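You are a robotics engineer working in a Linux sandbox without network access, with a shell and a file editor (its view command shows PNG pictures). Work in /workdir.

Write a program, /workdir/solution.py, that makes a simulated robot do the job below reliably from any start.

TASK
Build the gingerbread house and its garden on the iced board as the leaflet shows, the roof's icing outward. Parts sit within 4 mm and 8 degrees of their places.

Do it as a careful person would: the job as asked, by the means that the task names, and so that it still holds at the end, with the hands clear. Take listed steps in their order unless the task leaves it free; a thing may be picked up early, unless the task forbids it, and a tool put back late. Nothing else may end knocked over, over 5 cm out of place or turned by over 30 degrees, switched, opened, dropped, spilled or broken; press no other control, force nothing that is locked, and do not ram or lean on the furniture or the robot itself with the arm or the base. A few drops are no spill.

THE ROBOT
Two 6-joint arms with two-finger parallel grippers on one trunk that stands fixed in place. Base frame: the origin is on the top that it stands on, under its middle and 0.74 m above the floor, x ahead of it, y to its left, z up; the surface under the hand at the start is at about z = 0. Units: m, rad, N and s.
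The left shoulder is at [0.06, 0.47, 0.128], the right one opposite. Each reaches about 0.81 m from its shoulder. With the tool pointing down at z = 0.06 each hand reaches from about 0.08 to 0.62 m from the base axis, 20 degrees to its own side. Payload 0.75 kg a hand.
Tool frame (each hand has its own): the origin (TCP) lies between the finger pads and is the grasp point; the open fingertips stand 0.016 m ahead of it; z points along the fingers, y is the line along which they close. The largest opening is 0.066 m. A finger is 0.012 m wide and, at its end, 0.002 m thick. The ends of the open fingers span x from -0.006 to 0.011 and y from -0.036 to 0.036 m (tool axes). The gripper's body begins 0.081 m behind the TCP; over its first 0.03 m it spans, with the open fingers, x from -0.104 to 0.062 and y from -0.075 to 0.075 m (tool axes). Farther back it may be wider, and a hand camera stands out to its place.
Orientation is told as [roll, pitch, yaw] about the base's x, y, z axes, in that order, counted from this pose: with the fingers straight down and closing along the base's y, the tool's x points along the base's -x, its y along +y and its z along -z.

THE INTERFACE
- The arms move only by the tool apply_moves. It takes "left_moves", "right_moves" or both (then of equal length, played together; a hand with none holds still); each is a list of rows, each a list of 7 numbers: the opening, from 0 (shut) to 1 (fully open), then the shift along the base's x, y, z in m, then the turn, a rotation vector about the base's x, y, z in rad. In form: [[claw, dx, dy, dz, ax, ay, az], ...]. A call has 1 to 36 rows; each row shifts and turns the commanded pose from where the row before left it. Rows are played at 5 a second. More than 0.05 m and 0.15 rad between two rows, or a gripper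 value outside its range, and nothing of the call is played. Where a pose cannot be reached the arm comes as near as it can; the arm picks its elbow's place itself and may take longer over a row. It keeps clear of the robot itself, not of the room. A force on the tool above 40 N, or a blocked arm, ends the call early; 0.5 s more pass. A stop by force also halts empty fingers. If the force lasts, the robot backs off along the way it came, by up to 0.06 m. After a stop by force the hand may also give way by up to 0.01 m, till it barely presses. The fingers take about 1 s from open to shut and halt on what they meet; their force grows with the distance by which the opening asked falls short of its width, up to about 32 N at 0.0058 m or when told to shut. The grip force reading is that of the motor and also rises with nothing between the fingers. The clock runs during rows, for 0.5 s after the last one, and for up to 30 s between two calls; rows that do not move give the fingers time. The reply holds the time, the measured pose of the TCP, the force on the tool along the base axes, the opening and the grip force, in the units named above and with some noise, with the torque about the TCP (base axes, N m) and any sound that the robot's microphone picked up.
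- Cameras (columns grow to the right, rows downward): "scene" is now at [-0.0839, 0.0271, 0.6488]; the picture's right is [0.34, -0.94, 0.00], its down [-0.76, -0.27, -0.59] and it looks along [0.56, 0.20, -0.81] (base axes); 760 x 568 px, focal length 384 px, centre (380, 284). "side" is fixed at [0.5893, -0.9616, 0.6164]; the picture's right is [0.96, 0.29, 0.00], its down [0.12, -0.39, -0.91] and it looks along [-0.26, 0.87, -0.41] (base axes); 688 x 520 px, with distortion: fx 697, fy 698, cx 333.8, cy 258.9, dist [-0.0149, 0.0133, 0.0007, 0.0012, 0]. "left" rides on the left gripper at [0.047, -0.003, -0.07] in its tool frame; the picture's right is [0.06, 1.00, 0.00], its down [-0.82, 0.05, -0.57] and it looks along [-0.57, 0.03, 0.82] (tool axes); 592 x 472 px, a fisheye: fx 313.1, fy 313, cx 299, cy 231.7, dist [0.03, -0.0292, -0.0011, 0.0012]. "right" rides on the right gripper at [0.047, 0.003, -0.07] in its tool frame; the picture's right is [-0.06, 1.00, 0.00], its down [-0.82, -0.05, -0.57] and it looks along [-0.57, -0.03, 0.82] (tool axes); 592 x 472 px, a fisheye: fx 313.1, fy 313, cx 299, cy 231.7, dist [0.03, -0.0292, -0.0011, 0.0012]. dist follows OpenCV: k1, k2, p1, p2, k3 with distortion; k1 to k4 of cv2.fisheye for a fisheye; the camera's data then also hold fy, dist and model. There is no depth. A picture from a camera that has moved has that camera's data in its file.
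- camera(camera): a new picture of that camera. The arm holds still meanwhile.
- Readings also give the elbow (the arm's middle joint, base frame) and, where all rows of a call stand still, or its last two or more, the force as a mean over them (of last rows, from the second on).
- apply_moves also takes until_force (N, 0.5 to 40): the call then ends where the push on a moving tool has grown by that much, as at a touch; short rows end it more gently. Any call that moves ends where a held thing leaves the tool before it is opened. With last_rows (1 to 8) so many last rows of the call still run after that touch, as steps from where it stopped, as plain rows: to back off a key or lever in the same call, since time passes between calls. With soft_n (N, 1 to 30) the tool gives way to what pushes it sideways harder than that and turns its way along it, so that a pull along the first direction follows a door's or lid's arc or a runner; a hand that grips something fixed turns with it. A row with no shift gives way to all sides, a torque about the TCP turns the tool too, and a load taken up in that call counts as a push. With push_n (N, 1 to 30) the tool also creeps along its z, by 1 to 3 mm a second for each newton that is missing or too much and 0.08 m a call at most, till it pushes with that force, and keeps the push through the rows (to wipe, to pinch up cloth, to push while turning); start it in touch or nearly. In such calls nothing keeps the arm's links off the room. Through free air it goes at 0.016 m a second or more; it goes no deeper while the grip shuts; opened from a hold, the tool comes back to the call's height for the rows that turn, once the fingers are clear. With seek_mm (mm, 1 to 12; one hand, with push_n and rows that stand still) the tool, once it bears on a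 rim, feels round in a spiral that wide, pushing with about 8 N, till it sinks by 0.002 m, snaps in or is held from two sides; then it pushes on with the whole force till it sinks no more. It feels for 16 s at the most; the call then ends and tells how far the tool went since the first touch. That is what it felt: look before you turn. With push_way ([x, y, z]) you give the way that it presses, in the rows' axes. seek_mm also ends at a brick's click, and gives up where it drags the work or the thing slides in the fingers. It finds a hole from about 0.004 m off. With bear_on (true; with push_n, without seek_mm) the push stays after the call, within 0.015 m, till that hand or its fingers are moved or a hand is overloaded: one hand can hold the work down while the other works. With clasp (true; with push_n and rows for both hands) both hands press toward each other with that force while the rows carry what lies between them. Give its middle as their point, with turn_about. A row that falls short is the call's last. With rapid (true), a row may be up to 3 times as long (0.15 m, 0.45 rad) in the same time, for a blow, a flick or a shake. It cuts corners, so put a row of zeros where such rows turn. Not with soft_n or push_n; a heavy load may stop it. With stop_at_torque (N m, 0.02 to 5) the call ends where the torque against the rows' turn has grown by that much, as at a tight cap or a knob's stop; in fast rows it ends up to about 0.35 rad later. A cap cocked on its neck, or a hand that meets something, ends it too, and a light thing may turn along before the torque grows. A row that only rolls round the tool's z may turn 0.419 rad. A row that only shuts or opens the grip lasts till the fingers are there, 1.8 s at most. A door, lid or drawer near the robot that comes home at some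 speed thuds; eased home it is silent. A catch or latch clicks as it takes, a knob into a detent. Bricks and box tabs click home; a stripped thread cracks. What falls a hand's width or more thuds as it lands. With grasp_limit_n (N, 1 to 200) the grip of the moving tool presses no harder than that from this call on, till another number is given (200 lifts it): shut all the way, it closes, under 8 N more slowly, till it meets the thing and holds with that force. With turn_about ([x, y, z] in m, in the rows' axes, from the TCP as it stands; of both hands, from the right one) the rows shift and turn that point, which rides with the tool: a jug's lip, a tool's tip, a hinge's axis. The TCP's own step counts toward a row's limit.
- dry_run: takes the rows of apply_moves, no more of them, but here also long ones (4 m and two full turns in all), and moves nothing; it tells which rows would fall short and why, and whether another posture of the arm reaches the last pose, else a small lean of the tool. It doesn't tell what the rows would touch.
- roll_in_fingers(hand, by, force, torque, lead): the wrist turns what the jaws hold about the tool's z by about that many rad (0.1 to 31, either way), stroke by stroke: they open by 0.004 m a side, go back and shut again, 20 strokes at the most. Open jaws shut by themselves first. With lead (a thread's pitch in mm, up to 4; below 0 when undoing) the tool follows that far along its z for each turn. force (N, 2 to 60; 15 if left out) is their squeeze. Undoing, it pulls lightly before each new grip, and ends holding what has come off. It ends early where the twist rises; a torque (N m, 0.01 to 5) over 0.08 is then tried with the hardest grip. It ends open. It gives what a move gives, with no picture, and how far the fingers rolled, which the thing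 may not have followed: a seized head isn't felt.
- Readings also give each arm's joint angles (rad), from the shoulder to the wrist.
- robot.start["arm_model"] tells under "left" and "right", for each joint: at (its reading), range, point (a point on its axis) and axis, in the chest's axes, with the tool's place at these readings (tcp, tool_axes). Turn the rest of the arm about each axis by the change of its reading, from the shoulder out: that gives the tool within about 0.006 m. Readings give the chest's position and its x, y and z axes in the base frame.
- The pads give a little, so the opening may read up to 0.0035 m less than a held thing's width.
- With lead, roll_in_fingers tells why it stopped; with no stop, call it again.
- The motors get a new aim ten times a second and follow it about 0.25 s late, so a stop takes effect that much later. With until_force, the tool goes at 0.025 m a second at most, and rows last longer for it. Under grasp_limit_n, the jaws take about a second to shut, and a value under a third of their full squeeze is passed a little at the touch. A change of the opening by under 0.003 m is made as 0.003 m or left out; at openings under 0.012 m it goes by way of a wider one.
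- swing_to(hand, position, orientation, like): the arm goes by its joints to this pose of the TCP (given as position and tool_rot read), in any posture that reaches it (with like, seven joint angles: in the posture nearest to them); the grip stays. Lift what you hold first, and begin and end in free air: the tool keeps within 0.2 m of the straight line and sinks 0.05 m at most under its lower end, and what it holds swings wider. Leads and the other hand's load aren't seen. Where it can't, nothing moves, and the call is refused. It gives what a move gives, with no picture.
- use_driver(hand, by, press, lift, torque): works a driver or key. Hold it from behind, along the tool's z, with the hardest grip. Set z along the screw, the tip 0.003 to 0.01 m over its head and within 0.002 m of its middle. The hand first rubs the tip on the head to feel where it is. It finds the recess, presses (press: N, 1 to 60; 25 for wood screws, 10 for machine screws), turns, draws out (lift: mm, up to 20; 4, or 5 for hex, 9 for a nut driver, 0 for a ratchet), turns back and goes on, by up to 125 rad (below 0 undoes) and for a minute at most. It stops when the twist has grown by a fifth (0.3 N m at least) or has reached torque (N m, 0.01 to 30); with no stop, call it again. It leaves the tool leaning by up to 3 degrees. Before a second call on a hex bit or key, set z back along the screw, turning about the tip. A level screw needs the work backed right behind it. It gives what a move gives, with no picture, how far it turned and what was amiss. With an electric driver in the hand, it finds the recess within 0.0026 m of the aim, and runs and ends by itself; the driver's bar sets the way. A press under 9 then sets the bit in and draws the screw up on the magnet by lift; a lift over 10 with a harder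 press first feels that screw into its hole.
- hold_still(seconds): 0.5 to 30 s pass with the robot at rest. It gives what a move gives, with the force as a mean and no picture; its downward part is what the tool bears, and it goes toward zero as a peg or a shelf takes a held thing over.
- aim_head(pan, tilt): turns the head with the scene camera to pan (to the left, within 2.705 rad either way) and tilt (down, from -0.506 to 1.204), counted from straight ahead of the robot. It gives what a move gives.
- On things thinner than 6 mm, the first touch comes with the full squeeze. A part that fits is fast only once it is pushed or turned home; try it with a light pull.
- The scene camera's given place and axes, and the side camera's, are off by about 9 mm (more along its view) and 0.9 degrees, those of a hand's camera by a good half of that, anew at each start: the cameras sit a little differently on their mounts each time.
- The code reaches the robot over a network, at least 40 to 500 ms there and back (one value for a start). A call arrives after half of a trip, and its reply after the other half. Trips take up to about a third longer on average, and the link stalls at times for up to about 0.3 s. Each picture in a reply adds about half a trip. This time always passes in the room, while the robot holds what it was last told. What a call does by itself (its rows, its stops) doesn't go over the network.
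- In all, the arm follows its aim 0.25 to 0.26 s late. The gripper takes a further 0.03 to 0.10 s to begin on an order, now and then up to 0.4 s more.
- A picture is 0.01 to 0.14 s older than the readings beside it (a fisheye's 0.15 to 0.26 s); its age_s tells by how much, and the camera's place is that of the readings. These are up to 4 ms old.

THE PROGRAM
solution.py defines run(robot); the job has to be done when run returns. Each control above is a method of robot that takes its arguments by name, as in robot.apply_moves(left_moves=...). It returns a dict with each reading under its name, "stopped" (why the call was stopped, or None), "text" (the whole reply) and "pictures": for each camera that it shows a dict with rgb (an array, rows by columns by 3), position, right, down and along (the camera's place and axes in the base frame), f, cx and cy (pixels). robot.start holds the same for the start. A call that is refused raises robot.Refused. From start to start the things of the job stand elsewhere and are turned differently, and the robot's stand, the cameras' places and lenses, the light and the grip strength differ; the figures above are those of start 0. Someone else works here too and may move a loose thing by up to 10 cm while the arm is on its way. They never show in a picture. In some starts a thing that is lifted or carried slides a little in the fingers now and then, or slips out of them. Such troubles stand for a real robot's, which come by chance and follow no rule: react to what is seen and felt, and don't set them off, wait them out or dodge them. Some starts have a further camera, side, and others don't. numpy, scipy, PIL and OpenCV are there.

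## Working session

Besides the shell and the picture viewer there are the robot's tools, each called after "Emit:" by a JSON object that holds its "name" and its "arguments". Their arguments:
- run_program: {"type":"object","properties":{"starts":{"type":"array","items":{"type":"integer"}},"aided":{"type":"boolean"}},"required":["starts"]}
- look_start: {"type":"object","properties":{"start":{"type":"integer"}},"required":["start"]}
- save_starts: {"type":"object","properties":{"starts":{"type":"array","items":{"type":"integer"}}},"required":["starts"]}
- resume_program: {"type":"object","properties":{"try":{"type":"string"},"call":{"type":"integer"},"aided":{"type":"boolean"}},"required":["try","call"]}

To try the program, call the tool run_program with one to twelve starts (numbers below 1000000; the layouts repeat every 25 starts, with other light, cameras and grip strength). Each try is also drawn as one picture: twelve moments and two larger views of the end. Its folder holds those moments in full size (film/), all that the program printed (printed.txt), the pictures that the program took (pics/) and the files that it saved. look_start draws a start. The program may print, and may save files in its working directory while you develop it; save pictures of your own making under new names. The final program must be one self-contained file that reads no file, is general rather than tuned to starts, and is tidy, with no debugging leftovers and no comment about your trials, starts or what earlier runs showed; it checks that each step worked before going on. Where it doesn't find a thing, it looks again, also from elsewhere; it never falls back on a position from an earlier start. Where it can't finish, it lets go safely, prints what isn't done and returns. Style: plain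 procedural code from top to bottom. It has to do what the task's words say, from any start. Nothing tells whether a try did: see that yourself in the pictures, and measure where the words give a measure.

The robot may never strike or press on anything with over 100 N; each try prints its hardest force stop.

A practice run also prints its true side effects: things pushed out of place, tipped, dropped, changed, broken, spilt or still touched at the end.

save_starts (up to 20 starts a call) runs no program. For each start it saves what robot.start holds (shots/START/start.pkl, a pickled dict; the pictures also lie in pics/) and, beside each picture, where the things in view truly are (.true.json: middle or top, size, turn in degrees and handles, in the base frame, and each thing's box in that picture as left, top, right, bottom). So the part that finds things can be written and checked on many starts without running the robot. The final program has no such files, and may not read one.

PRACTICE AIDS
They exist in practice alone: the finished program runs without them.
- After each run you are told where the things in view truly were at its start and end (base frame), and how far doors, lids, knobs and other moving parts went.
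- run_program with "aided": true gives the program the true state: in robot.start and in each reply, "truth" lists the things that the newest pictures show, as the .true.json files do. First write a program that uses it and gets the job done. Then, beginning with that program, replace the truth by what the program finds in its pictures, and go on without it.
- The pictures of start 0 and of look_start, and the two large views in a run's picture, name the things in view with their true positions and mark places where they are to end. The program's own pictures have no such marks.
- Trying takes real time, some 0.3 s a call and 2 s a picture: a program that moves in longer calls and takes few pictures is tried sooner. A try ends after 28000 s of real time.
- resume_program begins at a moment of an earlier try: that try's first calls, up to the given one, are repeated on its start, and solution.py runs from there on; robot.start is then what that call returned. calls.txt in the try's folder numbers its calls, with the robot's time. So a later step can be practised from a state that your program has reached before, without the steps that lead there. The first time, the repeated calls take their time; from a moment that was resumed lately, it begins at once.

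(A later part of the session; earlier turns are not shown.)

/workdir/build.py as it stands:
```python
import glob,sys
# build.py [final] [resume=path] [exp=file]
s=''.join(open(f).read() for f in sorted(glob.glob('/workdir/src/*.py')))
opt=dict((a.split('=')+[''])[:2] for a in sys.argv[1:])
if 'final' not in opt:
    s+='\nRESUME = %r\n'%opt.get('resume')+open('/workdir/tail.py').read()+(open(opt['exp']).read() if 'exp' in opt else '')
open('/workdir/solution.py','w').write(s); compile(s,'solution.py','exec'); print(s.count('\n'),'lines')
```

```bash
cd /workdir && cat src/z_main.py tail.py
```

```text
# ---------------------------------------------------------------- the job

def add_arm(hand):
    start = world.robot.start
    lens, reading = make_view(start["pictures"][hand]), joint_reading(start, hand)
    world.robot.swing_to(hand=hand, position=start[hand + "_position"], orientation=start[hand + "_tool_rot"],
                         like=start[hand + "_joint angles"])
    mount = inv(tool_reading(start, hand)) @ lens.pose
    joints = add_thing(hand + " joints", covariance=np.diag((np.array([1, 1, 1.5, 2.5, 2.5, 3]) * DEG) ** 2))
    home = inverse(hand, shift(0.3, 0.3 * np.sign(SHOULDER[hand][1]), 0.27) @ DOWN)
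    arm = add_thing(hand, None, joints, np.eye(4), FLEX, reading=reading, offsets=np.zeros(6),
                    sag=SAG, play=PLAY, sides=np.zeros(6), gap=start[hand + "_finger_gap"], opening=WIDEST,
                    mount=mount, lens=lens, home=home, trail=[])
    arm.camera, lens.arm = add_thing(hand + " camera", None, arm, mount, spread((3, 3, 6), 0.4)), arm
    aim_at_reading(arm)
    pose_arm(arm)
    return arm


def add_part(name, shape, on, local, goal, entry=0.008, needs=()):
    """A part with its place in the rack or the tray, its goal on the board, how deep it goes in there, and the
    numbers of the parts that it rests on."""
    world.parts.append(add_thing(name, shape, on, local, IN_SLOT, goal=goal, entry=entry, needs=needs, lost=not on))


def set_up(robot):
    vars(world).clear()
    vars(world).update(robot=robot, things=[], parts=[], covariance=np.zeros((0, 0)), floor=0.17, side_wall=0.595)
    left, right = world.arms = [add_arm(hand) for hand in HANDS]
    left.other, right.other = right, left
    world.board, world.rack, world.tray = add_thing("board", BOARD), add_thing("rack", RACK), add_thing("tray", TRAY)
    rack, tray, across = world.rack, world.tray, turn("z", np.pi / 2)
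    stand = [shift(0, -0.1 + 0.04 * k, 0.008) for k in range(6)]
    for k, side in enumerate((-1, 1)):
        add_part("side wall", WALL, rack, stand[k], shift(0.043 * side, 0.032, 0.008) @ across)
    add_part("door gable", DOOR_GABLE, rack, stand[4], shift(0, -0.011, 0.016), 0.072, (0, 1))
    add_part("window gable", WINDOW_GABLE, rack, stand[5], shift(0, 0.075, 0.016), 0.072, (0, 1))
    for k, side in enumerate((-1, 1)):
        add_part("roof panel", ROOF, rack, stand[2 + k], shift(0, 0.032, 0.016) @ turn("z", side * np.pi / 2)
                 @ shift(0, -0.061, 0.0668) @ turn("x", -np.pi / 4) @ shift(y=-0.003), needs=(2, 3))
    add_part("candy stick", STICK, tray, shift(-0.06, -0.095, 0.03) @ turn("y", np.pi / 2),
             shift(0, 0.092, 0.15) @ turn("x", np.pi / 2), needs=(4, 5))
    for side in (-1, 1):
        add_part("lower tree half", LOWER_TREE, tray, shift(0.042 * side, 0, 0.0125), shift(0.107 * side, 0.02, 0.008))
    for k, side in enumerate((-1, 1)):
        add_part("pointed tree half", POINTED_TREE, tray, shift(0.042 * side, 0.045, 0.0125),
                 shift(0.107 * side, 0.02, 0.016) @ across, 0.05, (7 + k,))
    add_part("gingerbread man", MAN, tray, shift(-0.044, -0.045, 0.0125), shift(-0.058, -0.075, 0.008))
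    add_part("fence", FENCE, tray, shift(0.036, -0.045, 0.0125), shift(0.058, -0.075, 0.008))
    for colour, x in HOLES.items():
        add_part(colour + " lollipop", LOLLIPOPS[colour], None, shift(0.3, 0, -1), shift(x * MM, -0.072, 0.008))
    world.first_covariance = world.covariance.copy()


def holds_on(part):
    """The holds by which a part can be taken, with room to spare if there are such."""
    holds = best_holds(part, [where(part)], 0.035, 0.08) or best_holds(part, [where(part)], 0.02, 0.02)
    if not holds:
        raise Trouble("it is out of reach")
    return holds


def mend(part):
    """Look closely at a part on the board that seems to sit wrongly; push it to its place or take it up again."""
    part.lost = not watch(nearest_arm(part), [part, world.board], views=2)[0]
    if part.lost or is_home(part):
        return
    if is_seated(part):
        nudge(part)
    elif any(other.on is world.board and world.parts.index(part) in other.needs for other in world.parts):
        raise Trouble("it sits wrongly under other parts")
    else:
        take(part, plan(part, holds_on(part), 0.1)[0])


def next_step(part):
    if part.lost:
        find_again(part)
    elif part.on in world.arms:
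        _, end, handover = plan(part, [Record(arm=part.on, grip=grip_on(part), cost=0)], 0.02)
        set_down(part, end) if end else hand_over(part, handover)
    elif part.on is world.board:
        mend(part)
    else:
        take(part, plan(part, holds_on(part), 0.1)[0])


def is_handy(part):
    """Whether a lollipop lies off the board, where it can still be taken when the house stands."""
    points = apply(inv(where(world.board)) @ where(part), part.shape.surface)
    if part.lost or part.on in world.arms or (abs(points[:, :2]) < (0.135, 0.1)).all(1).any():
        return False
    return bool(best_holds(part, [where(part)], 0.035, 0.08, more=finished_house()))


def next_step_aside(part):
    if part.lost:
        find_again(part)
    elif part.on in world.arms:
        lay_aside(part)
    else:
        take(part, holds_on(part)[0])


def attempt(part, step):
    """Do a step; if that goes wrong, say why and draw back."""
    try:
        step(part)
        return True
    except (Trouble, world.robot.Refused) as trouble:
        print(f"{part.name}: {trouble}")
    with suppress(Trouble, world.robot.Refused):
        back_off()
    return False


def bring(part, step, is_there):
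    """Take a part from wherever it is to where it should be, a step at a time, and don't keep it in the hand.

    A lollipop that gives trouble again and again is laid down and taken anew."""
    troubles = 0
    for _ in range(30):
        if is_there(part) or troubles == 10:
            break
        if not attempt(part, step):
            troubles += 1
            if troubles % 3 == 0 and part.on in world.arms and part.shape in LOLLIPOPS.values():
                attempt(part, lay_aside)
    if part.on in world.arms:
        attempt(part, lay_aside)


def inspect():
    """See each part on the board once more."""
    unseen = [part for part in world.parts if part.on is world.board]
    while unseen:
        part = unseen.pop()
        arm = nearest_arm(part)
        part.lost = not watch(arm, [part, world.board])[0]
        unseen = [other for other in unseen if part.lost or is_edge_on(arm.view, other) or not sight(arm.view, other)]


def build():
    for part in world.parts[-2:]:
        bring(part, next_step_aside, is_handy)
    for _ in range(2):
        for part in world.parts:
            if all(is_seated(world.parts[k]) for k in part.needs):
                bring(part, next_step, is_home)
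        inspect()
        if all(is_home(part) for part in world.parts):
            break


def run(robot):
    set_up(robot)
    try:
        survey()
        build()
    except (Trouble, robot.Refused) as trouble:
        print(f"Stopped: {trouble}")
    for arm in world.arms:
        with suppress(Trouble, robot.Refused):
            lay_aside(load_of(arm)) if load_of(arm) else back_off()
            travel(arm, arm.home, WIDEST)
    left_over = [part.name for part in world.parts if not is_home(part)]
    print("Not done: " + ", ".join(left_over) if left_over else "The house and its garden are built.")


# ================================================================ DEV TAIL
import pickle, time, sys, os, traceback, io
np.set_printoptions(precision=1, suppress=True, linewidth=200)
DEV = Record(calls=0, pic=0, truth=None, log=None, t0=time.time(), moves=[], truths={})
def mm(p): return np.round(to_vector(p) * np.r_[[1000] * 3, [1 / DEG] * 3], 2)
def say(*a):
    if DEV.log is None: DEV.log = open('log.txt', 'w')
    print(f'[{DEV.calls}]', *a, file=DEV.log, flush=True)
SHAPES = {k: v for k, v in list(globals().items()) if isinstance(v, Record) and hasattr(v, 'edges')}
SHAPES.update(LOLLIPOPS)
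class _P(pickle.Pickler):
    def persistent_id(s, o):
        if isinstance(o, Record):
            for k, v in SHAPES.items():
                if v is o: return k
        if isinstance(o, _Robot): return 'robot'
        if isinstance(o, np.ndarray) and o.ndim >= 2 and o.shape[:2] == (472, 592): return 'img%d' % o.ndim
    def reducer_override(s, o):
        if o is Record: return eval, ('Record',)
        return NotImplemented
class _U(pickle.Unpickler):
    def persistent_load(s, k): return None if k == 'robot' else np.zeros((472, 592, 3), np.float32) if k == 'img3' else np.zeros((472, 592), np.uint8) if k == 'img2' else SHAPES[k]
    def find_class(s, m, n):
        return (lambda _: Record) if n == 'eval' else super().find_class(m, n)
def dump(path, extra=None):
    os.makedirs(os.path.dirname(path), exist_ok=True)
    with open(path, 'wb') as f: _P(f, 4).dump((vars(world), extra))
def restore(path):
    d, extra = _U(open(path, 'rb')).load(); vars(world).clear(); vars(world).update(d)
    for a in world.arms: vars(a).setdefault("trail", [])
    return extra
class _Robot:
    def __init__(s, r): s.r = r; s.start = r.start; s.Refused = r.Refused
    def __getattr__(s, n):
        f = getattr(s.r, n)
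        def g(**k):
            DEV.calls += 1
            r = f(**k)
            if n == 'apply_moves':
                DEV.reply = r
                h = 'left' if 'left_moves' in k else 'right'
                DEV.moves.append((DEV.calls, h, len(k[h + '_moves']), r['time'], world.arms[h == 'right'].aim.copy(), joint_reading(r, h), r[h + '_ft_force'], r[h + '_finger_gap']))
                extra = [l for l in r['text'].split('\n') if any(w in l.lower() for w in ('sound', 'hear', 'short', 'could not', 'thud', 'crack'))]
                if r['stopped'] or extra: say('REPLY', r['stopped'], extra)
            if r.get('truth'): DEV.truth = r['truth']; DEV.truths[DEV.calls] = r['truth']
            return r
        return g
def wrap(name):
    def deco(f):
        if name not in globals(): return
        g = globals()[name]
        globals()[name] = lambda *a, **k: f(g, *a, **k)
    return deco
@wrap('photograph')
def _(g, arm):
    v = g(arm); v.call = DEV.calls; dump(f'st/{DEV.calls}.pkl', v); cv2.imwrite(f'st/{DEV.calls}.png', np.uint8(v.rgb[..., ::-1]), [cv2.IMWRITE_PNG_COMPRESSION, 1]); return v
@wrap('sight')
def _(g, view, thing, *a, **k):
    DEV.fits = []; before = inv(view.pose) @ where(thing); DEV.sur = -1; eye = apply(inv(where(thing)), view.pose[:3, 3]) * 100
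    ok = g(view, thing, *a, **k)
    say(f'  sight {view.call}{view.arm.name[0]} {thing.name}', 'ok' if ok else 'NO', ' '.join(f'{r.count}/{r.share:.2f}s{getattr(r, "sur", -1):.0f}' for r in DEV.fits), *((mm(inv(before) @ inv(view.pose) @ where(thing)),) if ok else ()), 'eye%d,%d,%d' % tuple(eye) if thing in world.parts else '')
    return ok
@wrap('surprise')
def _(g, *a):
    DEV.sur = a[2].sur = g(*a); return DEV.sur
@wrap('fit')
def _(g, *a, **k):
    r = g(*a, **k); getattr(DEV, 'fits', []).append(r); return r
@wrap('sight_fingers')
def _(g, view):
    DEV.fits = []; g(view); say(f'  fingers {view.call}{view.arm.name[0]}', ' '.join(f'{r.count}/{r.share:.2f}' for r in DEV.fits), mm(inv(view.arm.mount) @ view.arm.camera.local))
@wrap('discover')
def _(g, view, thing, *a):
    DEV.fits = []; ok = g(view, thing, *a); say(f'  discover {view.call}{view.arm.name[0]} {thing.name}', ok, ' '.join(f'{r.count}/{r.share:.2f}' for r in DEV.fits), mm(where(thing)) if ok else ''); return ok
@wrap('travel')
def _(g, arm, goal, *a):
    t = time.process_time(); g(arm, goal, *a); say(f'travel {arm.name}', mm(where(arm))[:3], 'err', mm(inv(forward(arm.name, goal)) @ arm.on.local), f'cpu {time.process_time() - t:.1f}')
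@wrap('survey')
def _(g):
    r = g()
    for a in world.arms: say(a.name, 'offsets', a.offsets / DEG, 'sd', np.sqrt(np.diag(world.covariance)[a.on.rows]) / DEG)
    for t in solids(world.parts): say(t.name, mm(where(t)))
    say('side wall', world.side_wall); ck('surveyed')
    return r
def ck(tag):
    dump(f'ck/{DEV.calls}.pkl'); say('=== CK', DEV.calls, tag, 't', round(time.time() - DEV.t0))
@wrap('take')
def _(g, part, hold):
    ck(f'take {part.name} {hold.arm.name} grip {mm(hold.grip.pose @ PINCH)} cost {hold.cost:.1f}'); g(part, hold)
@wrap('set_down')
def _(g, part, hold):
    ck(f'set_down {part.name} {hold.arm.name} q {hold.q}'); g(part, hold); result(part)
@wrap('nudge')
def _(g, part):
    ck(f'nudge {part.name}'); g(part); result(part)
@wrap('inspect')
def _(g):
    say('=== INSPECT'); g()
    for p in world.parts: result(p)
@wrap('lay_aside')
def _(g, part):
    ck(f'lay_aside {part.name}'); g(part)
def result(part):
    o, a = off_goal(part); say('RESULT', part.name, 'LOST' * part.lost, o / MM, round(a / DEG, 1), 'true', true_off(part))
def true_of(thing):
    m = apply(where(thing), (0, 0, thing.shape.height / 2)); c = [t for t in DEV.truth or [] if thing.name.split()[-1] in t['name'] and thing.name.split()[0].replace('yellow', '').replace('red', '') in t['name']]
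    return min(c, key=lambda t: norm(m - t['centre']), default=None)
def true_off(part):
    b, p = true_of(world.board), true_of(part)
    if not (b and p): return ''
    h = heading(where(world.board)); y = h + (b['yaw'] * DEG - h + np.pi / 2) % np.pi - np.pi / 2; h = np.clip(h, y - .5 * DEG, y + .5 * DEG)
    return (apply(inv(shift(*b['centre'][:2]) @ turn('z', h)), p['centre']) - apply(part.goal, (0, 0, part.shape.height / 2))) / MM, p['tilt']
@wrap('hand_over')
def _(g, part, h):
    ck(f'hand_over {part.name} grip {mm(h.grip.pose @ PINCH)}'); g(part, h)
@wrap('glide')
def _(g, arm, *tools, **k):
    g(arm, *tools, **k); p = load_of(arm); f = p.local if p else np.eye(4)
    say(f'   glide {arm.name[0]}{"*" * k.get("touching", 0)} err', mm(inv(tools[-1] @ f) @ where(arm) @ f), 'F', DEV.reply[arm.name + '_ft_force'])
@wrap('close_on')
def _(g, arm, *a):
    try: g(arm, *a)
    finally: say('   closed', arm.gap, DEV.reply[arm.name + '_grip_force'])
@wrap('insert')
def _(g, arm, part, goal, way):
    r = g(arm, part, goal, way); say('INSERT', part.name, r, mm(inv(where(world.board) @ goal) @ where(part))); return r
@wrap('spot_lollipop')
def _(g, view, part):
    DEV.fits = []; r = g(view, part)
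    if DEV.fits: say('  spot', view.call, part.name, r, ' '.join(f'{r.count}/{r.share:.2f}' for r in DEV.fits), mm(where(part) @ shift(z=.034))[:3] if r else '')
    return r
_print = print
def print(*a, **k):
    if not k: say('PRINT', *a)
    _print(*a, **k)
_run = run
def run(robot):
    try:
        if RESUME:
            restore(RESUME); world.robot = _Robot(robot); DEV.calls = int(os.path.basename(RESUME)[:-4]); world.robot.start['time'] and take_readings(world.robot.start); (globals().get('experiment') or build)()
        else:
            _run(_Robot(robot))
            if 'experiment' in globals(): experiment()
    except Exception:
        print(traceback.format_exc()[-200:]); say(traceback.format_exc())
    pickle.dump(DEV.moves, open('moves.pkl', 'wb')); pickle.dump(DEV.truths, open('truths.pkl', 'wb'))
    print('calls', DEV.calls, 'real', round(time.time() - DEV.t0), 'cpu', round(time.process_time()), 'sim', DEV.reply['time'])
```

```bash
cd /workdir && python3 build.py && cat st.py && ls runs | tail -15 && df -h . | tail -1
```

```text
2165 lines
# steps per part, compact
import glob,sys,re
for d in sorted(glob.glob(f'/workdir/runs/{sys.argv[1]}*')):
    out=[];last=''
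    for l in open(d+'/log.txt'):
        w=l.split()
        if '=== CK' in l and w[4]!='surveyed':
            name=w[5][:3] if w[5]!='gingerbread' else 'man'
            if name!=last or (w[4]=='take' and out[-1][0] in 'SN'): out.append('| '+name); last=name
            hand=[x[0] for x in w if x in('left','right')]
            out.append({'take':'T','set_down':'S','hand_over':'H','nudge':'N','lay_aside':'A'}[w[4]]+''.join(hand)+(w[3] if len(sys.argv)>2 else ''))
        elif 'INSERT' in l and 'False' in l: out[-1]+='x'
        elif 'PRINT' in l and ':' in l and out and 'Not done' not in l: out[-1]+='!'
        elif 'thud' in l: out[-1]+='(thud)'
        elif ' closed ' in l and len(sys.argv)>3: out[-1]+=f'({float(w[2])*1000:.1f})'
    print(d.split('start')[1],re.sub(r'( N){3,}',' N*',re.sub('x{4,}',lambda m:f'x{len(m[0])}',' '.join(out))))
019_start45
020_start35
021_start35
022_start1000
022_start115
022_start2001
022_start216
022_start3002
022_start31017
022_start40003
022_start507
022_start60008
022_start709
022_start811
022_start900013
/dev/vda        252G   12G   70G  15% /
```

Emit:
{"name": "run_program", "arguments": {"starts": [138,244,346,447,548,649,1205,1306,1407,1510,1614,1718], "aided": false}}

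```text
start 138: the program ran to its end; ended at 1492 s after 688 calls; force stops 0; side effects: none; picture: runs/023_start138/film.png
truly, at the start (base frame, m): iced house board middle [0.173, 0.163, 0.008], turned 93.0 degrees; gingerbread side wall middle [0.201, 0.424, 0.048], turned -91.0 degrees; gingerbread roof panel middle [0.281, 0.422, 0.05], turned -91.0 degrees; gingerbread door gable middle [0.361, 0.42, 0.07], turned -91.0 degrees; lower tree half middle [0.257, -0.1, 0.042], turned -80.0 degrees; pointed tree half middle [0.302, -0.092, 0.051], turned -80.0 degrees; gingerbread side wall middle [0.241, 0.423, 0.048], turned -91.0 degrees; gingerbread roof panel middle [0.321, 0.421, 0.05], turned -91.0 degrees; gingerbread window gable middle [0.401, 0.419, 0.07], turned -91.0 degrees; lower tree half middle [0.272, -0.183, 0.042], turned -80.0 degrees; pointed tree half middle [0.317, -0.175, 0.051], turned -80.0 degrees; gingerbread man middle [0.213, -0.106, 0.047], turned -80.0 degrees; gingerbread fence middle [0.227, -0.185, 0.034], turned -80.0 degrees; lollipop middle [0.398, 0.017, 0.009], turned 111.0 degrees; lollipop middle [0.324, 0.071, 0.009], turned -176.0 degrees; striped candy stick middle [0.171, -0.158, 0.03], turned -80.0 degrees
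truly, at the end (base frame, m): iced house board middle [0.173, 0.163, 0.008], turned 93.0 degrees; gingerbread side wall middle [0.144, 0.117, 0.048], turned 3.0 degrees; gingerbread roof panel middle [0.142, 0.127, 0.114], turned 4.0 degrees; gingerbread door gable middle [0.184, 0.163, 0.078], turned 93.0 degrees; lower tree half middle [0.159, 0.056, 0.037], turned -87.0 degrees; pointed tree half middle [0.159, 0.055, 0.054], turned -177.0 degrees; gingerbread side wall middle [0.139, 0.203, 0.048], turned -176.0 degrees; gingerbread roof panel middle [0.14, 0.194, 0.114], turned -176.0 degrees; gingerbread window gable middle [0.099, 0.158, 0.078], turned 93.0 degrees; lower tree half middle [0.148, 0.268, 0.037], turned -87.0 degrees; pointed tree half middle [0.147, 0.268, 0.054], turned 4.0 degrees; gingerbread man middle [0.252, 0.11, 0.043], turned 93.0 degrees; gingerbread fence middle [0.245, 0.224, 0.03], turned -87.0 degrees; lollipop middle [0.251, 0.052, 0.043], turned 6.0 degrees; lollipop middle [0.238, 0.288, 0.043], turned -177.0 degrees; striped candy stick middle [0.143, 0.161, 0.149], turned -176.0 degrees
candy stick: the fingers didn't get around it
pointed tree half: there is no free way for the left arm
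The house and its garden are built.
calls 688 real 2209 cpu 214 sim 1492.0

start 244: the program ran to its end; ended at 1455 s after 669 calls; force stops 0; side effects: none; picture: runs/023_start244/film.png
truly, at the start (base frame, m): iced house board middle [0.359, 0.143, 0.008], turned -88.0 degrees; gingerbread side wall middle [0.209, 0.466, 0.048], turned -101.0 degrees; gingerbread roof panel middle [0.288, 0.45, 0.05], turned -101.0 degrees; gingerbread door gable middle [0.366, 0.435, 0.07], turned -101.0 degrees; lower tree half middle [0.322, -0.104, 0.042], turned -101.0 degrees; pointed tree half middle [0.366, -0.112, 0.051], turned -101.0 degrees; gingerbread side wall middle [0.249, 0.458, 0.048], turned -101.0 degrees; gingerbread roof panel middle [0.327, 0.443, 0.05], turned -101.0 degrees; gingerbread window gable middle [0.406, 0.428, 0.07], turned -101.0 degrees; lower tree half middle [0.306, -0.186, 0.042], turned -101.0 degrees; pointed tree half middle [0.351, -0.195, 0.051], turned -101.0 degrees; gingerbread man middle [0.278, -0.094, 0.047], turned -101.0 degrees; gingerbread fence middle [0.263, -0.172, 0.034], turned -101.0 degrees; lollipop middle [0.148, -0.141, 0.009], turned -2.0 degrees; lollipop middle [0.445, -0.203, 0.009], turned 161.0 degrees; striped candy stick middle [0.221, -0.128, 0.03], turned -101.0 degrees
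truly, at the end (base frame, m): iced house board middle [0.359, 0.143, 0.008], turned -88.0 degrees; gingerbread side wall middle [0.39, 0.187, 0.048], turned 2.0 degrees; gingerbread roof panel middle [0.389, 0.177, 0.114], turned -177.0 degrees; gingerbread door gable middle [0.349, 0.142, 0.078], turned 92.0 degrees; lower tree half middle [0.375, 0.25, 0.037], turned -88.0 degrees; pointed tree half middle [0.375, 0.25, 0.054], turned 2.0 degrees; gingerbread side wall middle [0.393, 0.101, 0.048], turned -177.0 degrees; gingerbread roof panel middle [0.392, 0.11, 0.115], turned 3.0 degrees; gingerbread window gable middle [0.434, 0.146, 0.078], turned -88.0 degrees; lower tree half middle [0.383, 0.037, 0.037], turned 92.0 degrees; pointed tree half middle [0.383, 0.036, 0.054], turned 2.0 degrees; gingerbread man middle [0.281, 0.197, 0.043], turned -88.0 degrees; gingerbread fence middle [0.287, 0.082, 0.03], turned 92.0 degrees; lollipop middle [0.283, 0.256, 0.043], turned -115.0 degrees; lollipop middle [0.292, 0.019, 0.043], turned -5.0 degrees; striped candy stick middle [0.391, 0.144, 0.149], turned 3.0 degrees
The house and its garden are built.
calls 669 real 2173 cpu 203 sim 1455.4

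start 346: the program ran to its end; ended at 1859 s after 896 calls; force stops 0; side effects: gb pop0 is still touched; picture: runs/023_start346/film.png
truly, at the start (base frame, m): iced house board middle [0.283, 0.221, 0.008], turned -90.0 degrees; gingerbread side wall middle [0.214, 0.465, 0.048], turned -92.0 degrees; gingerbread roof panel middle [0.294, 0.463, 0.05], turned -92.0 degrees; gingerbread door gable middle [0.374, 0.46, 0.07], turned -92.0 degrees; lower tree half middle [0.316, -0.034, 0.042], turned -86.0 degrees; pointed tree half middle [0.361, -0.031, 0.051], turned -86.0 degrees; gingerbread side wall middle [0.254, 0.464, 0.048], turned -92.0 degrees; gingerbread roof panel middle [0.334, 0.461, 0.05], turned -92.0 degrees; gingerbread window gable middle [0.414, 0.459, 0.07], turned -92.0 degrees; lower tree half middle [0.322, -0.118, 0.042], turned -86.0 degrees; pointed tree half middle [0.367, -0.115, 0.051], turned -86.0 degrees; gingerbread man middle [0.271, -0.035, 0.047], turned -86.0 degrees; gingerbread fence middle [0.276, -0.115, 0.034], turned -86.0 degrees; lollipop middle [0.16, -0.07, 0.009], turned 168.0 degrees; lollipop middle [0.456, 0.162, 0.009], turned -78.0 degrees; striped candy stick middle [0.224, -0.082, 0.03], turned -86.0 degrees
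truly, at the end (base frame, m): iced house board middle [0.283, 0.22, 0.008], turned -90.0 degrees; gingerbread side wall middle [0.315, 0.262, 0.048], turned 0.0 degrees; gingerbread roof panel middle [0.315, 0.253, 0.114], turned 180.0 degrees; gingerbread door gable middle [0.273, 0.22, 0.078], turned 90.0 degrees; lower tree half middle [0.303, 0.327, 0.037], turned -90.0 degrees; pointed tree half middle [0.303, 0.327, 0.054], turned 180.0 degrees; gingerbread side wall middle [0.315, 0.176, 0.048], turned 0.0 degrees; gingerbread roof panel middle [0.315, 0.186, 0.114], turned 0.0 degrees; gingerbread window gable middle [0.357, 0.22, 0.078], turned 90.0 degrees; lower tree half middle [0.303, 0.114, 0.037], turned -91.0 degrees; pointed tree half middle [0.303, 0.112, 0.054], turned 179.0 degrees; gingerbread man middle [0.209, 0.278, 0.043], turned -91.0 degrees; gingerbread fence middle [0.208, 0.162, 0.03], turned 89.0 degrees; lollipop middle [0.213, 0.338, 0.055], turned 118.0 degrees; lollipop middle [0.21, 0.098, 0.043], turned 68.0 degrees; striped candy stick middle [0.317, 0.22, 0.149], turned 180.0 degrees
red lollipop: the left arm was stopped: out of reach
red lollipop: the left arm was stopped: out of reach
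red lollipop: the left arm was stopped: out of reach
red lollipop: the left arm was stopped: out of reach
red lollipop: the left arm was stopped: out of reach
red lollipop: the left arm was stopped: out of reach
red lollipop: the left arm was stopped: out of reach
red lollipop: the left arm was stopped: out of reach
red lollipop: the left arm was stopped: out of reach
red lollipop: the left arm was stopped: out of reach
red lollipop: the left arm was stopped: out of reach
red lollipop: the left arm was stopped: out of reach
red lollipop: the left arm was stopped: out of reach
red lollipop: the left arm was stopped: out of reach
lower tree half: it can't be found
lower tree half: it can't be found
lower tree half: it can't be found
lower tree half: it can't be found
lower tree half: it can't be found
lower tree half: it can't be found
lower tree half: it can't be found
lower tree half: it can't be found
lower tree half: it can't be found
lower tree half: it can't be found
red lollipop: the left arm was stopped: out of reach
red lollipop: the left arm was stopped: out of reach
red lollipop: the left arm was stopped: out of reach
red lollipop: the left arm was stopped: out of reach
red lollipop: the left arm was stopped: out of reach
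red lollipop: the left arm was stopped: out of reach
red lollipop: the left arm was stopped: out of reach
red lollipop: the left arm was stopped: out of reach
red lollipop: the left arm was stopped: out of reach
red lollipop: the left arm was stopped: out of reach
red lollipop: the left arm was stopped: out of reach
red lollipop: the left arm was stopped: out of reach
red lollipop: the left arm was stopped: out of reach
red lollipop: the left arm was stopped: out of reach
Not done: lower tree half, red lollipop
calls 896 real 2762 cpu 288 sim 1858.8

start 447: the program ran to its end; ended at 1540 s after 691 calls; force stops 0; side effects: none; picture: runs/023_start447/film.png
truly, at the start (base frame, m): iced house board middle [0.342, 0.205, 0.008], turned 86.0 degrees; gingerbread side wall middle [0.198, 0.446, 0.048], turned -83.0 degrees; gingerbread roof panel middle [0.278, 0.455, 0.05], turned -83.0 degrees; gingerbread door gable middle [0.357, 0.464, 0.07], turned -83.0 degrees; lower tree half middle [0.306, -0.025, 0.042], turned -90.0 degrees; pointed tree half middle [0.351, -0.025, 0.051], turned -90.0 degrees; gingerbread side wall middle [0.238, 0.45, 0.048], turned -83.0 degrees; gingerbread roof panel middle [0.317, 0.46, 0.05], turned -83.0 degrees; gingerbread window gable middle [0.397, 0.469, 0.07], turned -83.0 degrees; lower tree half middle [0.306, -0.109, 0.042], turned -90.0 degrees; pointed tree half middle [0.351, -0.109, 0.051], turned -90.0 degrees; gingerbread man middle [0.26, -0.023, 0.047], turned -90.0 degrees; gingerbread fence middle [0.261, -0.103, 0.034], turned -90.0 degrees; lollipop middle [0.192, 0.066, 0.009], turned 162.0 degrees; lollipop middle [0.341, -0.17, 0.009], turned -82.0 degrees; striped candy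 stick middle [0.211, -0.067, 0.03], turned -90.0 degrees
truly, at the end (base frame, m): iced house board middle [0.342, 0.205, 0.008], turned 86.0 degrees; gingerbread side wall middle [0.306, 0.163, 0.048], turned -4.0 degrees; gingerbread roof panel middle [0.309, 0.172, 0.114], turned -4.0 degrees; gingerbread door gable middle [0.353, 0.203, 0.078], turned 86.0 degrees; lower tree half middle [0.313, 0.1, 0.037], turned 86.0 degrees; pointed tree half middle [0.313, 0.099, 0.054], turned 177.0 degrees; gingerbread side wall middle [0.313, 0.249, 0.048], turned -4.0 degrees; gingerbread roof panel middle [0.312, 0.239, 0.114], turned 176.0 degrees; gingerbread window gable middle [0.267, 0.209, 0.078], turned -94.0 degrees; lower tree half middle [0.329, 0.312, 0.037], turned -94.0 degrees; pointed tree half middle [0.328, 0.313, 0.054], turned 176.0 degrees; gingerbread man middle [0.411, 0.143, 0.043], turned 87.0 degrees; gingerbread fence middle [0.42, 0.256, 0.03], turned -94.0 degrees; lollipop middle [0.405, 0.084, 0.043], turned 56.0 degrees; lollipop middle [0.421, 0.321, 0.043], turned 11.0 degrees; striped candy stick middle [0.31, 0.206, 0.149], turned 176.0 degrees
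candy stick: the fingers didn't get around it
The house and its garden are built.
calls 691 real 2198 cpu 218 sim 1539.7

start 548: the program ran to its end; ended at 1408 s after 570 calls; force stops 0; side effects: none; picture: runs/023_start548/film.png
truly, at the start (base frame, m): iced house board middle [0.193, 0.172, 0.008], turned 90.0 degrees; gingerbread side wall middle [0.254, 0.485, 0.048], turned -112.0 degrees; gingerbread roof panel middle [0.329, 0.455, 0.05], turned -112.0 degrees; gingerbread door gable middle [0.403, 0.426, 0.07], turned -112.0 degrees; lower tree half middle [0.293, -0.036, 0.042], turned -86.0 degrees; pointed tree half middle [0.338, -0.033, 0.051], turned -86.0 degrees; gingerbread side wall middle [0.292, 0.47, 0.048], turned -112.0 degrees; gingerbread roof panel middle [0.366, 0.44, 0.05], turned -112.0 degrees; gingerbread window gable middle [0.44, 0.411, 0.07], turned -112.0 degrees; lower tree half middle [0.299, -0.12, 0.042], turned -86.0 degrees; pointed tree half middle [0.344, -0.116, 0.051], turned -86.0 degrees; gingerbread man middle [0.248, -0.037, 0.047], turned -86.0 degrees; gingerbread fence middle [0.254, -0.117, 0.034], turned -86.0 degrees; lollipop middle [0.194, -0.218, 0.009], turned -99.0 degrees; lollipop middle [0.437, 0.196, 0.009], turned -44.0 degrees; striped candy stick middle [0.201, -0.085, 0.03], turned -86.0 degrees
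truly, at the end (base frame, m): iced house board middle [0.193, 0.172, 0.008], turned 90.0 degrees; gingerbread side wall middle [0.161, 0.129, 0.048], turned -180.0 degrees; gingerbread roof panel middle [0.162, 0.139, 0.115], turned 0.0 degrees; gingerbread door gable middle [0.204, 0.173, 0.078], turned -90.0 degrees; lower tree half middle [0.174, 0.065, 0.037], turned -89.0 degrees; pointed tree half middle [0.174, 0.065, 0.054], turned -179.0 degrees; gingerbread side wall middle [0.16, 0.215, 0.048], turned -180.0 degrees; gingerbread roof panel middle [0.16, 0.206, 0.115], turned -180.0 degrees; gingerbread window gable middle [0.117, 0.172, 0.078], turned -90.0 degrees; lower tree half middle [0.172, 0.278, 0.037], turned -90.0 degrees; pointed tree half middle [0.172, 0.279, 0.054], turned -180.0 degrees; gingerbread man middle [0.268, 0.116, 0.043], turned 90.0 degrees; gingerbread fence middle [0.267, 0.23, 0.03], turned -89.0 degrees; lollipop middle [0.266, 0.057, 0.043], turned 123.0 degrees; lollipop middle [0.263, 0.295, 0.043], turned 10.0 degrees; striped candy stick middle [0.161, 0.173, 0.149], turned -180.0 degrees
pointed tree half: the fingers didn't get around it
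The house and its garden are built.
calls 570 real 2043 cpu 185 sim 1407.6

start 649: the program ran to its end; ended at 1848 s after 830 calls; force stops 0; side effects: none; picture: runs/023_start649/film.png
truly, at the start (base frame, m): iced house board middle [0.266, 0.199, 0.008], turned -87.0 degrees; gingerbread side wall middle [0.21, 0.44, 0.048], turned -73.0 degrees; gingerbread roof panel middle [0.287, 0.464, 0.05], turned -73.0 degrees; gingerbread door gable middle [0.363, 0.488, 0.07], turned -73.0 degrees; lower tree half middle [0.298, -0.039, 0.042], turned -102.0 degrees; pointed tree half middle [0.342, -0.048, 0.051], turned -102.0 degrees; gingerbread side wall middle [0.249, 0.452, 0.048], turned -73.0 degrees; gingerbread roof panel middle [0.325, 0.476, 0.05], turned -73.0 degrees; gingerbread window gable middle [0.401, 0.5, 0.07], turned -73.0 degrees; lower tree half middle [0.28, -0.121, 0.042], turned -102.0 degrees; pointed tree half middle [0.325, -0.13, 0.051], turned -102.0 degrees; gingerbread man middle [0.254, -0.028, 0.047], turned -102.0 degrees; gingerbread fence middle [0.238, -0.106, 0.034], turned -102.0 degrees; lollipop middle [0.434, 0.095, 0.009], turned 171.0 degrees; lollipop middle [0.126, 0.031, 0.009], turned -4.0 degrees; striped candy stick middle [0.196, -0.06, 0.03], turned -102.0 degrees
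truly, at the end (base frame, m): iced house board middle [0.266, 0.199, 0.008], turned -87.0 degrees; gingerbread side wall middle [0.295, 0.244, 0.048], turned 3.0 degrees; gingerbread roof panel middle [0.296, 0.234, 0.115], turned -177.0 degrees; gingerbread door gable middle [0.255, 0.198, 0.078], turned -87.0 degrees; lower tree half middle [0.281, 0.306, 0.037], turned -87.0 degrees; pointed tree half middle [0.281, 0.306, 0.054], turned -177.0 degrees; gingerbread side wall middle [0.3, 0.158, 0.048], turned 3.0 degrees; gingerbread roof panel middle [0.301, 0.167, 0.115], turned 3.0 degrees; gingerbread window gable middle [0.341, 0.202, 0.078], turned -87.0 degrees; lower tree half middle [0.291, 0.093, 0.037], turned 93.0 degrees; pointed tree half middle [0.292, 0.093, 0.054], turned 3.0 degrees; gingerbread man middle [0.189, 0.253, 0.043], turned -87.0 degrees; gingerbread fence middle [0.195, 0.138, 0.03], turned 93.0 degrees; lollipop middle [0.189, 0.311, 0.043], turned -24.0 degrees; lollipop middle [0.2, 0.074, 0.043], turned -119.0 degrees; striped candy stick middle [0.299, 0.2, 0.149], turned -177.0 degrees
roof panel: it isn't where it was
fence: the fingers didn't get around it
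red lollipop: the left arm was stopped: out of reach
red lollipop: the left arm was stopped: out of reach
red lollipop: the left arm was stopped: out of reach
red lollipop: the left arm was stopped: out of reach
red lollipop: the left arm was stopped: out of reach
red lollipop: the left arm was stopped: out of reach
red lollipop: the left arm was stopped: out of reach
red lollipop: the left arm was stopped: out of reach
red lollipop: the left arm was stopped: out of reach
The house and its garden are built.
calls 830 real 2665 cpu 267 sim 1847.7

start 1205: the program ran to its end; ended at 1564 s after 660 calls; force stops 0; side effects: none; picture: runs/023_start1205/film.png
truly, at the start (base frame, m): iced house board middle [0.303, 0.161, 0.008], turned -86.0 degrees; gingerbread side wall middle [0.236, 0.464, 0.048], turned -93.0 degrees; gingerbread roof panel middle [0.316, 0.46, 0.05], turned -93.0 degrees; gingerbread door gable middle [0.396, 0.457, 0.07], turned -93.0 degrees; lower tree half middle [0.291, -0.119, 0.042], turned -68.0 degrees; pointed tree half middle [0.332, -0.102, 0.051], turned -68.0 degrees; gingerbread side wall middle [0.276, 0.462, 0.048], turned -93.0 degrees; gingerbread roof panel middle [0.356, 0.458, 0.05], turned -93.0 degrees; gingerbread window gable middle [0.436, 0.455, 0.07], turned -93.0 degrees; lower tree half middle [0.323, -0.197, 0.042], turned -68.0 degrees; pointed tree half middle [0.365, -0.18, 0.051], turned -68.0 degrees; gingerbread man middle [0.248, -0.135, 0.047], turned -68.0 degrees; gingerbread fence middle [0.279, -0.209, 0.034], turned -68.0 degrees; lollipop middle [0.457, -0.188, 0.009], turned 12.0 degrees; lollipop middle [0.437, 0.042, 0.009], turned 144.0 degrees; striped candy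 stick middle [0.219, -0.195, 0.03], turned -68.0 degrees
truly, at the end (base frame, m): iced house board middle [0.303, 0.161, 0.008], turned -86.0 degrees; gingerbread side wall middle [0.332, 0.206, 0.048], turned 5.0 degrees; gingerbread roof panel middle [0.331, 0.197, 0.115], turned -175.0 degrees; gingerbread door gable middle [0.292, 0.16, 0.078], turned 95.0 degrees; lower tree half middle [0.316, 0.27, 0.037], turned -86.0 degrees; pointed tree half middle [0.316, 0.27, 0.054], turned -176.0 degrees; gingerbread side wall middle [0.339, 0.121, 0.048], turned 5.0 degrees; gingerbread roof panel middle [0.339, 0.13, 0.115], turned 5.0 degrees; gingerbread window gable middle [0.378, 0.167, 0.078], turned 95.0 degrees; lower tree half middle [0.331, 0.055, 0.037], turned -85.0 degrees; pointed tree half middle [0.331, 0.055, 0.054], turned 4.0 degrees; gingerbread man middle [0.223, 0.214, 0.043], turned -85.0 degrees; gingerbread fence middle [0.232, 0.097, 0.03], turned 94.0 degrees; lollipop middle [0.222, 0.271, 0.043], turned -85.0 degrees; lollipop middle [0.241, 0.034, 0.043], turned -17.0 degrees; striped candy stick middle [0.218, -0.195, 0.03], turned -68.0 degrees
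candy stick: the left arm was stopped: stopped in row 11 (left hand): the held thing left the tool; the commanded pose is now the measured one
candy stick: it slipped out of the fingers
candy stick: it can't be found
candy stick: it can't be found
candy stick: it can't be found
candy stick: it can't be found
candy stick: it can't be found
candy stick: it can't be found
candy stick: it can't be found
candy stick: it can't be found
red lollipop: the left arm didn't follow
red lollipop: the fingers didn't get around it
candy stick: it can't be found
candy stick: it can't be found
candy stick: it can't be found
candy stick: it can't be found
candy stick: it can't be found
candy stick: it can't be found
candy stick: it can't be found
candy stick: it can't be found
candy stick: it can't be found
candy stick: it can't be found
Not done: candy stick
calls 660 real 2162 cpu 216 sim 1564.1

start 1306: the program ran to its end; ended at 1771 s after 782 calls; force stops 0; side effects: none; picture: runs/023_start1306/film.png
truly, at the start (base frame, m): iced house board middle [0.241, 0.242, 0.008], turned -179.0 degrees; gingerbread side wall middle [0.262, 0.487, 0.048], turned -81.0 degrees; gingerbread roof panel middle [0.341, 0.5, 0.05], turned -81.0 degrees; gingerbread door gable middle [0.42, 0.513, 0.07], turned -81.0 degrees; lower tree half middle [0.268, -0.057, 0.042], turned -78.0 degrees; pointed tree half middle [0.311, -0.048, 0.051], turned -78.0 degrees; gingerbread side wall middle [0.301, 0.493, 0.048], turned -81.0 degrees; gingerbread roof panel middle [0.38, 0.506, 0.05], turned -81.0 degrees; gingerbread window gable middle [0.459, 0.519, 0.07], turned -81.0 degrees; lower tree half middle [0.285, -0.139, 0.042], turned -78.0 degrees; pointed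 tree half middle [0.329, -0.13, 0.051], turned -78.0 degrees; gingerbread man middle [0.223, -0.065, 0.047], turned -78.0 degrees; gingerbread fence middle [0.24, -0.143, 0.034], turned -78.0 degrees; lollipop middle [0.482, 0.278, 0.009], turned -53.0 degrees; lollipop middle [0.154, 0.052, 0.009], turned -44.0 degrees; striped candy stick middle [0.184, -0.119, 0.03], turned -78.0 degrees
truly, at the end (base frame, m): iced house board middle [0.241, 0.242, 0.008], turned -179.0 degrees; gingerbread side wall middle [0.284, 0.21, 0.048], turned 92.0 degrees; gingerbread roof panel middle [0.275, 0.21, 0.114], turned 92.0 degrees; gingerbread door gable middle [0.24, 0.252, 0.078], turned -178.0 degrees; lower tree half middle [0.349, 0.225, 0.037], turned -179.0 degrees; pointed tree half middle [0.348, 0.225, 0.054], turned 92.0 degrees; gingerbread side wall middle [0.199, 0.208, 0.048], turned -88.0 degrees; gingerbread roof panel middle [0.208, 0.209, 0.114], turned -88.0 degrees; gingerbread window gable middle [0.243, 0.166, 0.078], turned 2.0 degrees; lower tree half middle [0.135, 0.218, 0.037], turned -179.0 degrees; pointed tree half middle [0.134, 0.217, 0.054], turned 91.0 degrees; gingerbread man middle [0.298, 0.319, 0.043], turned -179.0 degrees; gingerbread fence middle [0.182, 0.314, 0.03], turned 1.0 degrees; lollipop middle [0.355, 0.316, 0.043], turned -118.0 degrees; lollipop middle [0.118, 0.31, 0.043], turned -155.0 degrees; striped candy stick middle [0.241, 0.209, 0.149], turned -88.0 degrees
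The house and its garden are built.
calls 782 real 2590 cpu 235 sim 1770.4

start 1407: the program ran to its end; ended at 1509 s after 646 calls; force stops 0; side effects: none; picture: runs/023_start1407/film.png
truly, at the start (base frame, m): iced house board middle [0.271, 0.187, 0.008], turned 169.0 degrees; gingerbread side wall middle [0.197, 0.448, 0.048], turned -83.0 degrees; gingerbread roof panel middle [0.276, 0.457, 0.05], turned -83.0 degrees; gingerbread door gable middle [0.356, 0.466, 0.07], turned -83.0 degrees; lower tree half middle [0.306, -0.097, 0.042], turned -70.0 degrees; pointed tree half middle [0.348, -0.082, 0.051], turned -70.0 degrees; gingerbread side wall middle [0.237, 0.452, 0.048], turned -83.0 degrees; gingerbread roof panel middle [0.316, 0.461, 0.05], turned -83.0 degrees; gingerbread window gable middle [0.396, 0.47, 0.07], turned -83.0 degrees; lower tree half middle [0.334, -0.176, 0.042], turned -70.0 degrees; pointed tree half middle [0.376, -0.161, 0.051], turned -70.0 degrees; gingerbread man middle [0.262, -0.111, 0.047], turned -70.0 degrees; gingerbread fence middle [0.29, -0.186, 0.034], turned -70.0 degrees; lollipop middle [0.425, 0.127, 0.009], turned -166.0 degrees; lollipop middle [0.147, 0.005, 0.009], turned 120.0 degrees; striped candy stick middle [0.23, -0.169, 0.03], turned -70.0 degrees
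truly, at the end (base frame, m): iced house board middle [0.271, 0.187, 0.008], turned 169.0 degrees; gingerbread side wall middle [0.307, 0.148, 0.048], turned -100.0 degrees; gingerbread roof panel middle [0.297, 0.148, 0.114], turned 79.0 degrees; gingerbread door gable middle [0.273, 0.198, 0.078], turned 170.0 degrees; lower tree half middle [0.371, 0.146, 0.037], turned 170.0 degrees; pointed tree half middle [0.372, 0.146, 0.054], turned 80.0 degrees; gingerbread side wall middle [0.222, 0.164, 0.048], turned 80.0 degrees; gingerbread roof panel middle [0.232, 0.161, 0.114], turned -101.0 degrees; gingerbread window gable middle [0.257, 0.113, 0.078], turned 170.0 degrees; lower tree half middle [0.162, 0.186, 0.037], turned -10.0 degrees; pointed tree half middle [0.162, 0.187, 0.054], turned -101.0 degrees; gingerbread man middle [0.342, 0.251, 0.043], turned 169.0 degrees; gingerbread fence middle [0.228, 0.27, 0.03], turned -10.0 degrees; lollipop middle [0.398, 0.237, 0.043], turned 100.0 degrees; lollipop middle [0.164, 0.28, 0.043], turned 145.0 degrees; striped candy stick middle [0.265, 0.156, 0.149], turned -101.0 degrees
gingerbread man: the fingers didn't get around it
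The house and its garden are built.
calls 646 real 2169 cpu 217 sim 1509.3

start 1510: the program ran to its end; ended at 1884 s after 736 calls; force stops 0; side effects: none; picture: runs/023_start1510/film.png
truly, at the start (base frame, m): iced house board middle [0.302, 0.171, 0.008], turned 12.0 degrees; gingerbread side wall middle [0.201, 0.437, 0.048], turned -100.0 degrees; gingerbread roof panel middle [0.279, 0.423, 0.05], turned -100.0 degrees; gingerbread door gable middle [0.358, 0.409, 0.07], turned -100.0 degrees; lower tree half middle [0.261, -0.106, 0.042], turned -85.0 degrees; pointed tree half middle [0.306, -0.102, 0.051], turned -85.0 degrees; gingerbread side wall middle [0.24, 0.43, 0.048], turned -100.0 degrees; gingerbread roof panel middle [0.319, 0.416, 0.05], turned -100.0 degrees; gingerbread window gable middle [0.398, 0.403, 0.07], turned -100.0 degrees; lower tree half middle [0.267, -0.19, 0.042], turned -85.0 degrees; pointed tree half middle [0.312, -0.186, 0.051], turned -85.0 degrees; gingerbread man middle [0.216, -0.108, 0.047], turned -85.0 degrees; gingerbread fence middle [0.222, -0.187, 0.034], turned -85.0 degrees; lollipop middle [0.494, -0.078, 0.009], turned 23.0 degrees; lollipop middle [0.517, -0.214, 0.009], turned 161.0 degrees; striped candy stick middle [0.169, -0.155, 0.03], turned -85.0 degrees
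truly, at the end (base frame, m): iced house board middle [0.302, 0.171, 0.008], turned 12.0 degrees; gingerbread side wall middle [0.253, 0.192, 0.048], turned -78.0 degrees; gingerbread roof panel middle [0.263, 0.194, 0.114], turned -78.0 degrees; gingerbread door gable middle [0.305, 0.159, 0.078], turned 12.0 degrees; lower tree half middle [0.193, 0.167, 0.037], turned 11.0 degrees; pointed tree half middle [0.193, 0.168, 0.054], turned -78.0 degrees; gingerbread side wall middle [0.337, 0.211, 0.048], turned -78.0 degrees; gingerbread roof panel middle [0.328, 0.21, 0.114], turned 102.0 degrees; gingerbread window gable middle [0.287, 0.243, 0.078], turned -168.0 degrees; lower tree half middle [0.402, 0.213, 0.037], turned 12.0 degrees; pointed tree half middle [0.401, 0.214, 0.054], turned -78.0 degrees; gingerbread man middle [0.262, 0.084, 0.043], turned 12.0 degrees; gingerbread fence middle [0.374, 0.11, 0.03], turned -168.0 degrees; lollipop middle [0.204, 0.075, 0.043], turned 160.0 degrees; lollipop middle [0.437, 0.126, 0.043], turned -180.0 degrees; striped candy stick middle [0.296, 0.202, 0.149], turned -78.0 degrees
lower tree half: the fingers didn't get around it
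The house and its garden are built.
calls 736 real 2506 cpu 209 sim 1883.8

start 1614: the program ran to its end; ended at 1910 s after 769 calls; force stops 0; side effects: none; picture: runs/023_start1614/film.png
truly, at the start (base frame, m): iced house board middle [0.312, 0.172, 0.008], turned -88.0 degrees; gingerbread side wall middle [0.263, 0.468, 0.048], turned -103.0 degrees; gingerbread roof panel middle [0.341, 0.45, 0.05], turned -103.0 degrees; gingerbread door gable middle [0.419, 0.432, 0.07], turned -103.0 degrees; lower tree half middle [0.356, -0.086, 0.042], turned -94.0 degrees; pointed tree half middle [0.401, -0.09, 0.051], turned -94.0 degrees; gingerbread side wall middle [0.302, 0.459, 0.048], turned -103.0 degrees; gingerbread roof panel middle [0.38, 0.441, 0.05], turned -103.0 degrees; gingerbread window gable middle [0.458, 0.424, 0.07], turned -103.0 degrees; lower tree half middle [0.35, -0.17, 0.042], turned -94.0 degrees; pointed tree half middle [0.395, -0.173, 0.051], turned -94.0 degrees; gingerbread man middle [0.312, -0.081, 0.047], turned -94.0 degrees; gingerbread fence middle [0.305, -0.16, 0.034], turned -94.0 degrees; lollipop middle [0.464, 0.216, 0.009], turned 94.0 degrees; lollipop middle [0.163, -0.114, 0.009], turned -51.0 degrees; striped candy stick middle [0.258, -0.121, 0.03], turned -94.0 degrees
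truly, at the end (base frame, m): iced house board middle [0.313, 0.172, 0.008], turned -88.0 degrees; gingerbread side wall middle [0.343, 0.217, 0.048], turned 2.0 degrees; gingerbread roof panel middle [0.344, 0.206, 0.114], turned -178.0 degrees; gingerbread door gable middle [0.301, 0.171, 0.078], turned 92.0 degrees; lower tree half middle [0.33, 0.279, 0.037], turned -89.0 degrees; pointed tree half middle [0.33, 0.279, 0.054], turned 2.0 degrees; gingerbread side wall middle [0.346, 0.13, 0.048], turned 2.0 degrees; gingerbread roof panel middle [0.344, 0.14, 0.114], turned 2.0 degrees; gingerbread window gable middle [0.387, 0.174, 0.078], turned -88.0 degrees; lower tree half middle [0.336, 0.066, 0.037], turned -88.0 degrees; pointed tree half middle [0.336, 0.066, 0.054], turned -178.0 degrees; gingerbread man middle [0.236, 0.228, 0.043], turned -86.0 degrees; gingerbread fence middle [0.239, 0.111, 0.03], turned 92.0 degrees; lollipop middle [0.237, 0.285, 0.043], turned -55.0 degrees; lollipop middle [0.245, 0.047, 0.043], turned -131.0 degrees; striped candy stick middle [0.344, 0.173, 0.149], turned -178.0 degrees
The house and its garden are built.
calls 769 real 2590 cpu 243 sim 1910.2

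start 1718: the program ran to its end; ended at 1384 s after 638 calls; force stops 0; side effects: none; picture: runs/023_start1718/film.png
truly, at the start (base frame, m): iced house board middle [0.253, 0.166, 0.008], turned -23.0 degrees; gingerbread side wall middle [0.213, 0.449, 0.048], turned -95.0 degrees; gingerbread roof panel middle [0.293, 0.443, 0.05], turned -95.0 degrees; gingerbread door gable middle [0.372, 0.437, 0.07], turned -95.0 degrees; lower tree half middle [0.271, -0.074, 0.042], turned -103.0 degrees; pointed tree half middle [0.315, -0.084, 0.051], turned -103.0 degrees; gingerbread side wall middle [0.253, 0.446, 0.048], turned -95.0 degrees; gingerbread roof panel middle [0.333, 0.44, 0.05], turned -95.0 degrees; gingerbread window gable middle [0.412, 0.434, 0.07], turned -95.0 degrees; lower tree half middle [0.252, -0.156, 0.042], turned -103.0 degrees; pointed tree half middle [0.296, -0.165, 0.051], turned -103.0 degrees; gingerbread man middle [0.227, -0.062, 0.047], turned -103.0 degrees; gingerbread fence middle [0.21, -0.14, 0.034], turned -103.0 degrees; lollipop middle [0.085, 0.014, 0.009], turned -157.0 degrees; lollipop middle [0.482, -0.1, 0.009], turned 42.0 degrees; striped candy stick middle [0.169, -0.094, 0.03], turned -103.0 degrees
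truly, at the end (base frame, m): iced house board middle [0.253, 0.166, 0.008], turned -23.0 degrees; gingerbread side wall middle [0.226, 0.212, 0.048], turned -113.0 degrees; gingerbread roof panel middle [0.236, 0.209, 0.114], turned -113.0 degrees; gingerbread door gable middle [0.249, 0.155, 0.078], turned 157.0 degrees; lower tree half middle [0.163, 0.225, 0.037], turned -23.0 degrees; pointed tree half middle [0.164, 0.225, 0.054], turned -114.0 degrees; gingerbread side wall middle [0.305, 0.178, 0.048], turned 67.0 degrees; gingerbread roof panel middle [0.297, 0.183, 0.114], turned 67.0 degrees; gingerbread window gable middle [0.282, 0.234, 0.078], turned -23.0 degrees; lower tree half middle [0.359, 0.143, 0.037], turned 157.0 degrees; pointed tree half middle [0.36, 0.143, 0.054], turned -113.0 degrees; gingerbread man middle [0.172, 0.12, 0.043], turned -22.0 degrees; gingerbread fence middle [0.278, 0.074, 0.03], turned 157.0 degrees; lollipop middle [0.119, 0.144, 0.043], turned -5.0 degrees; lollipop middle [0.337, 0.052, 0.043], turned 99.0 degrees; striped candy stick middle [0.266, 0.196, 0.149], turned -113.0 degrees
The house and its garden are built.
calls 638 real 1958 cpu 205 sim 1384.2
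```

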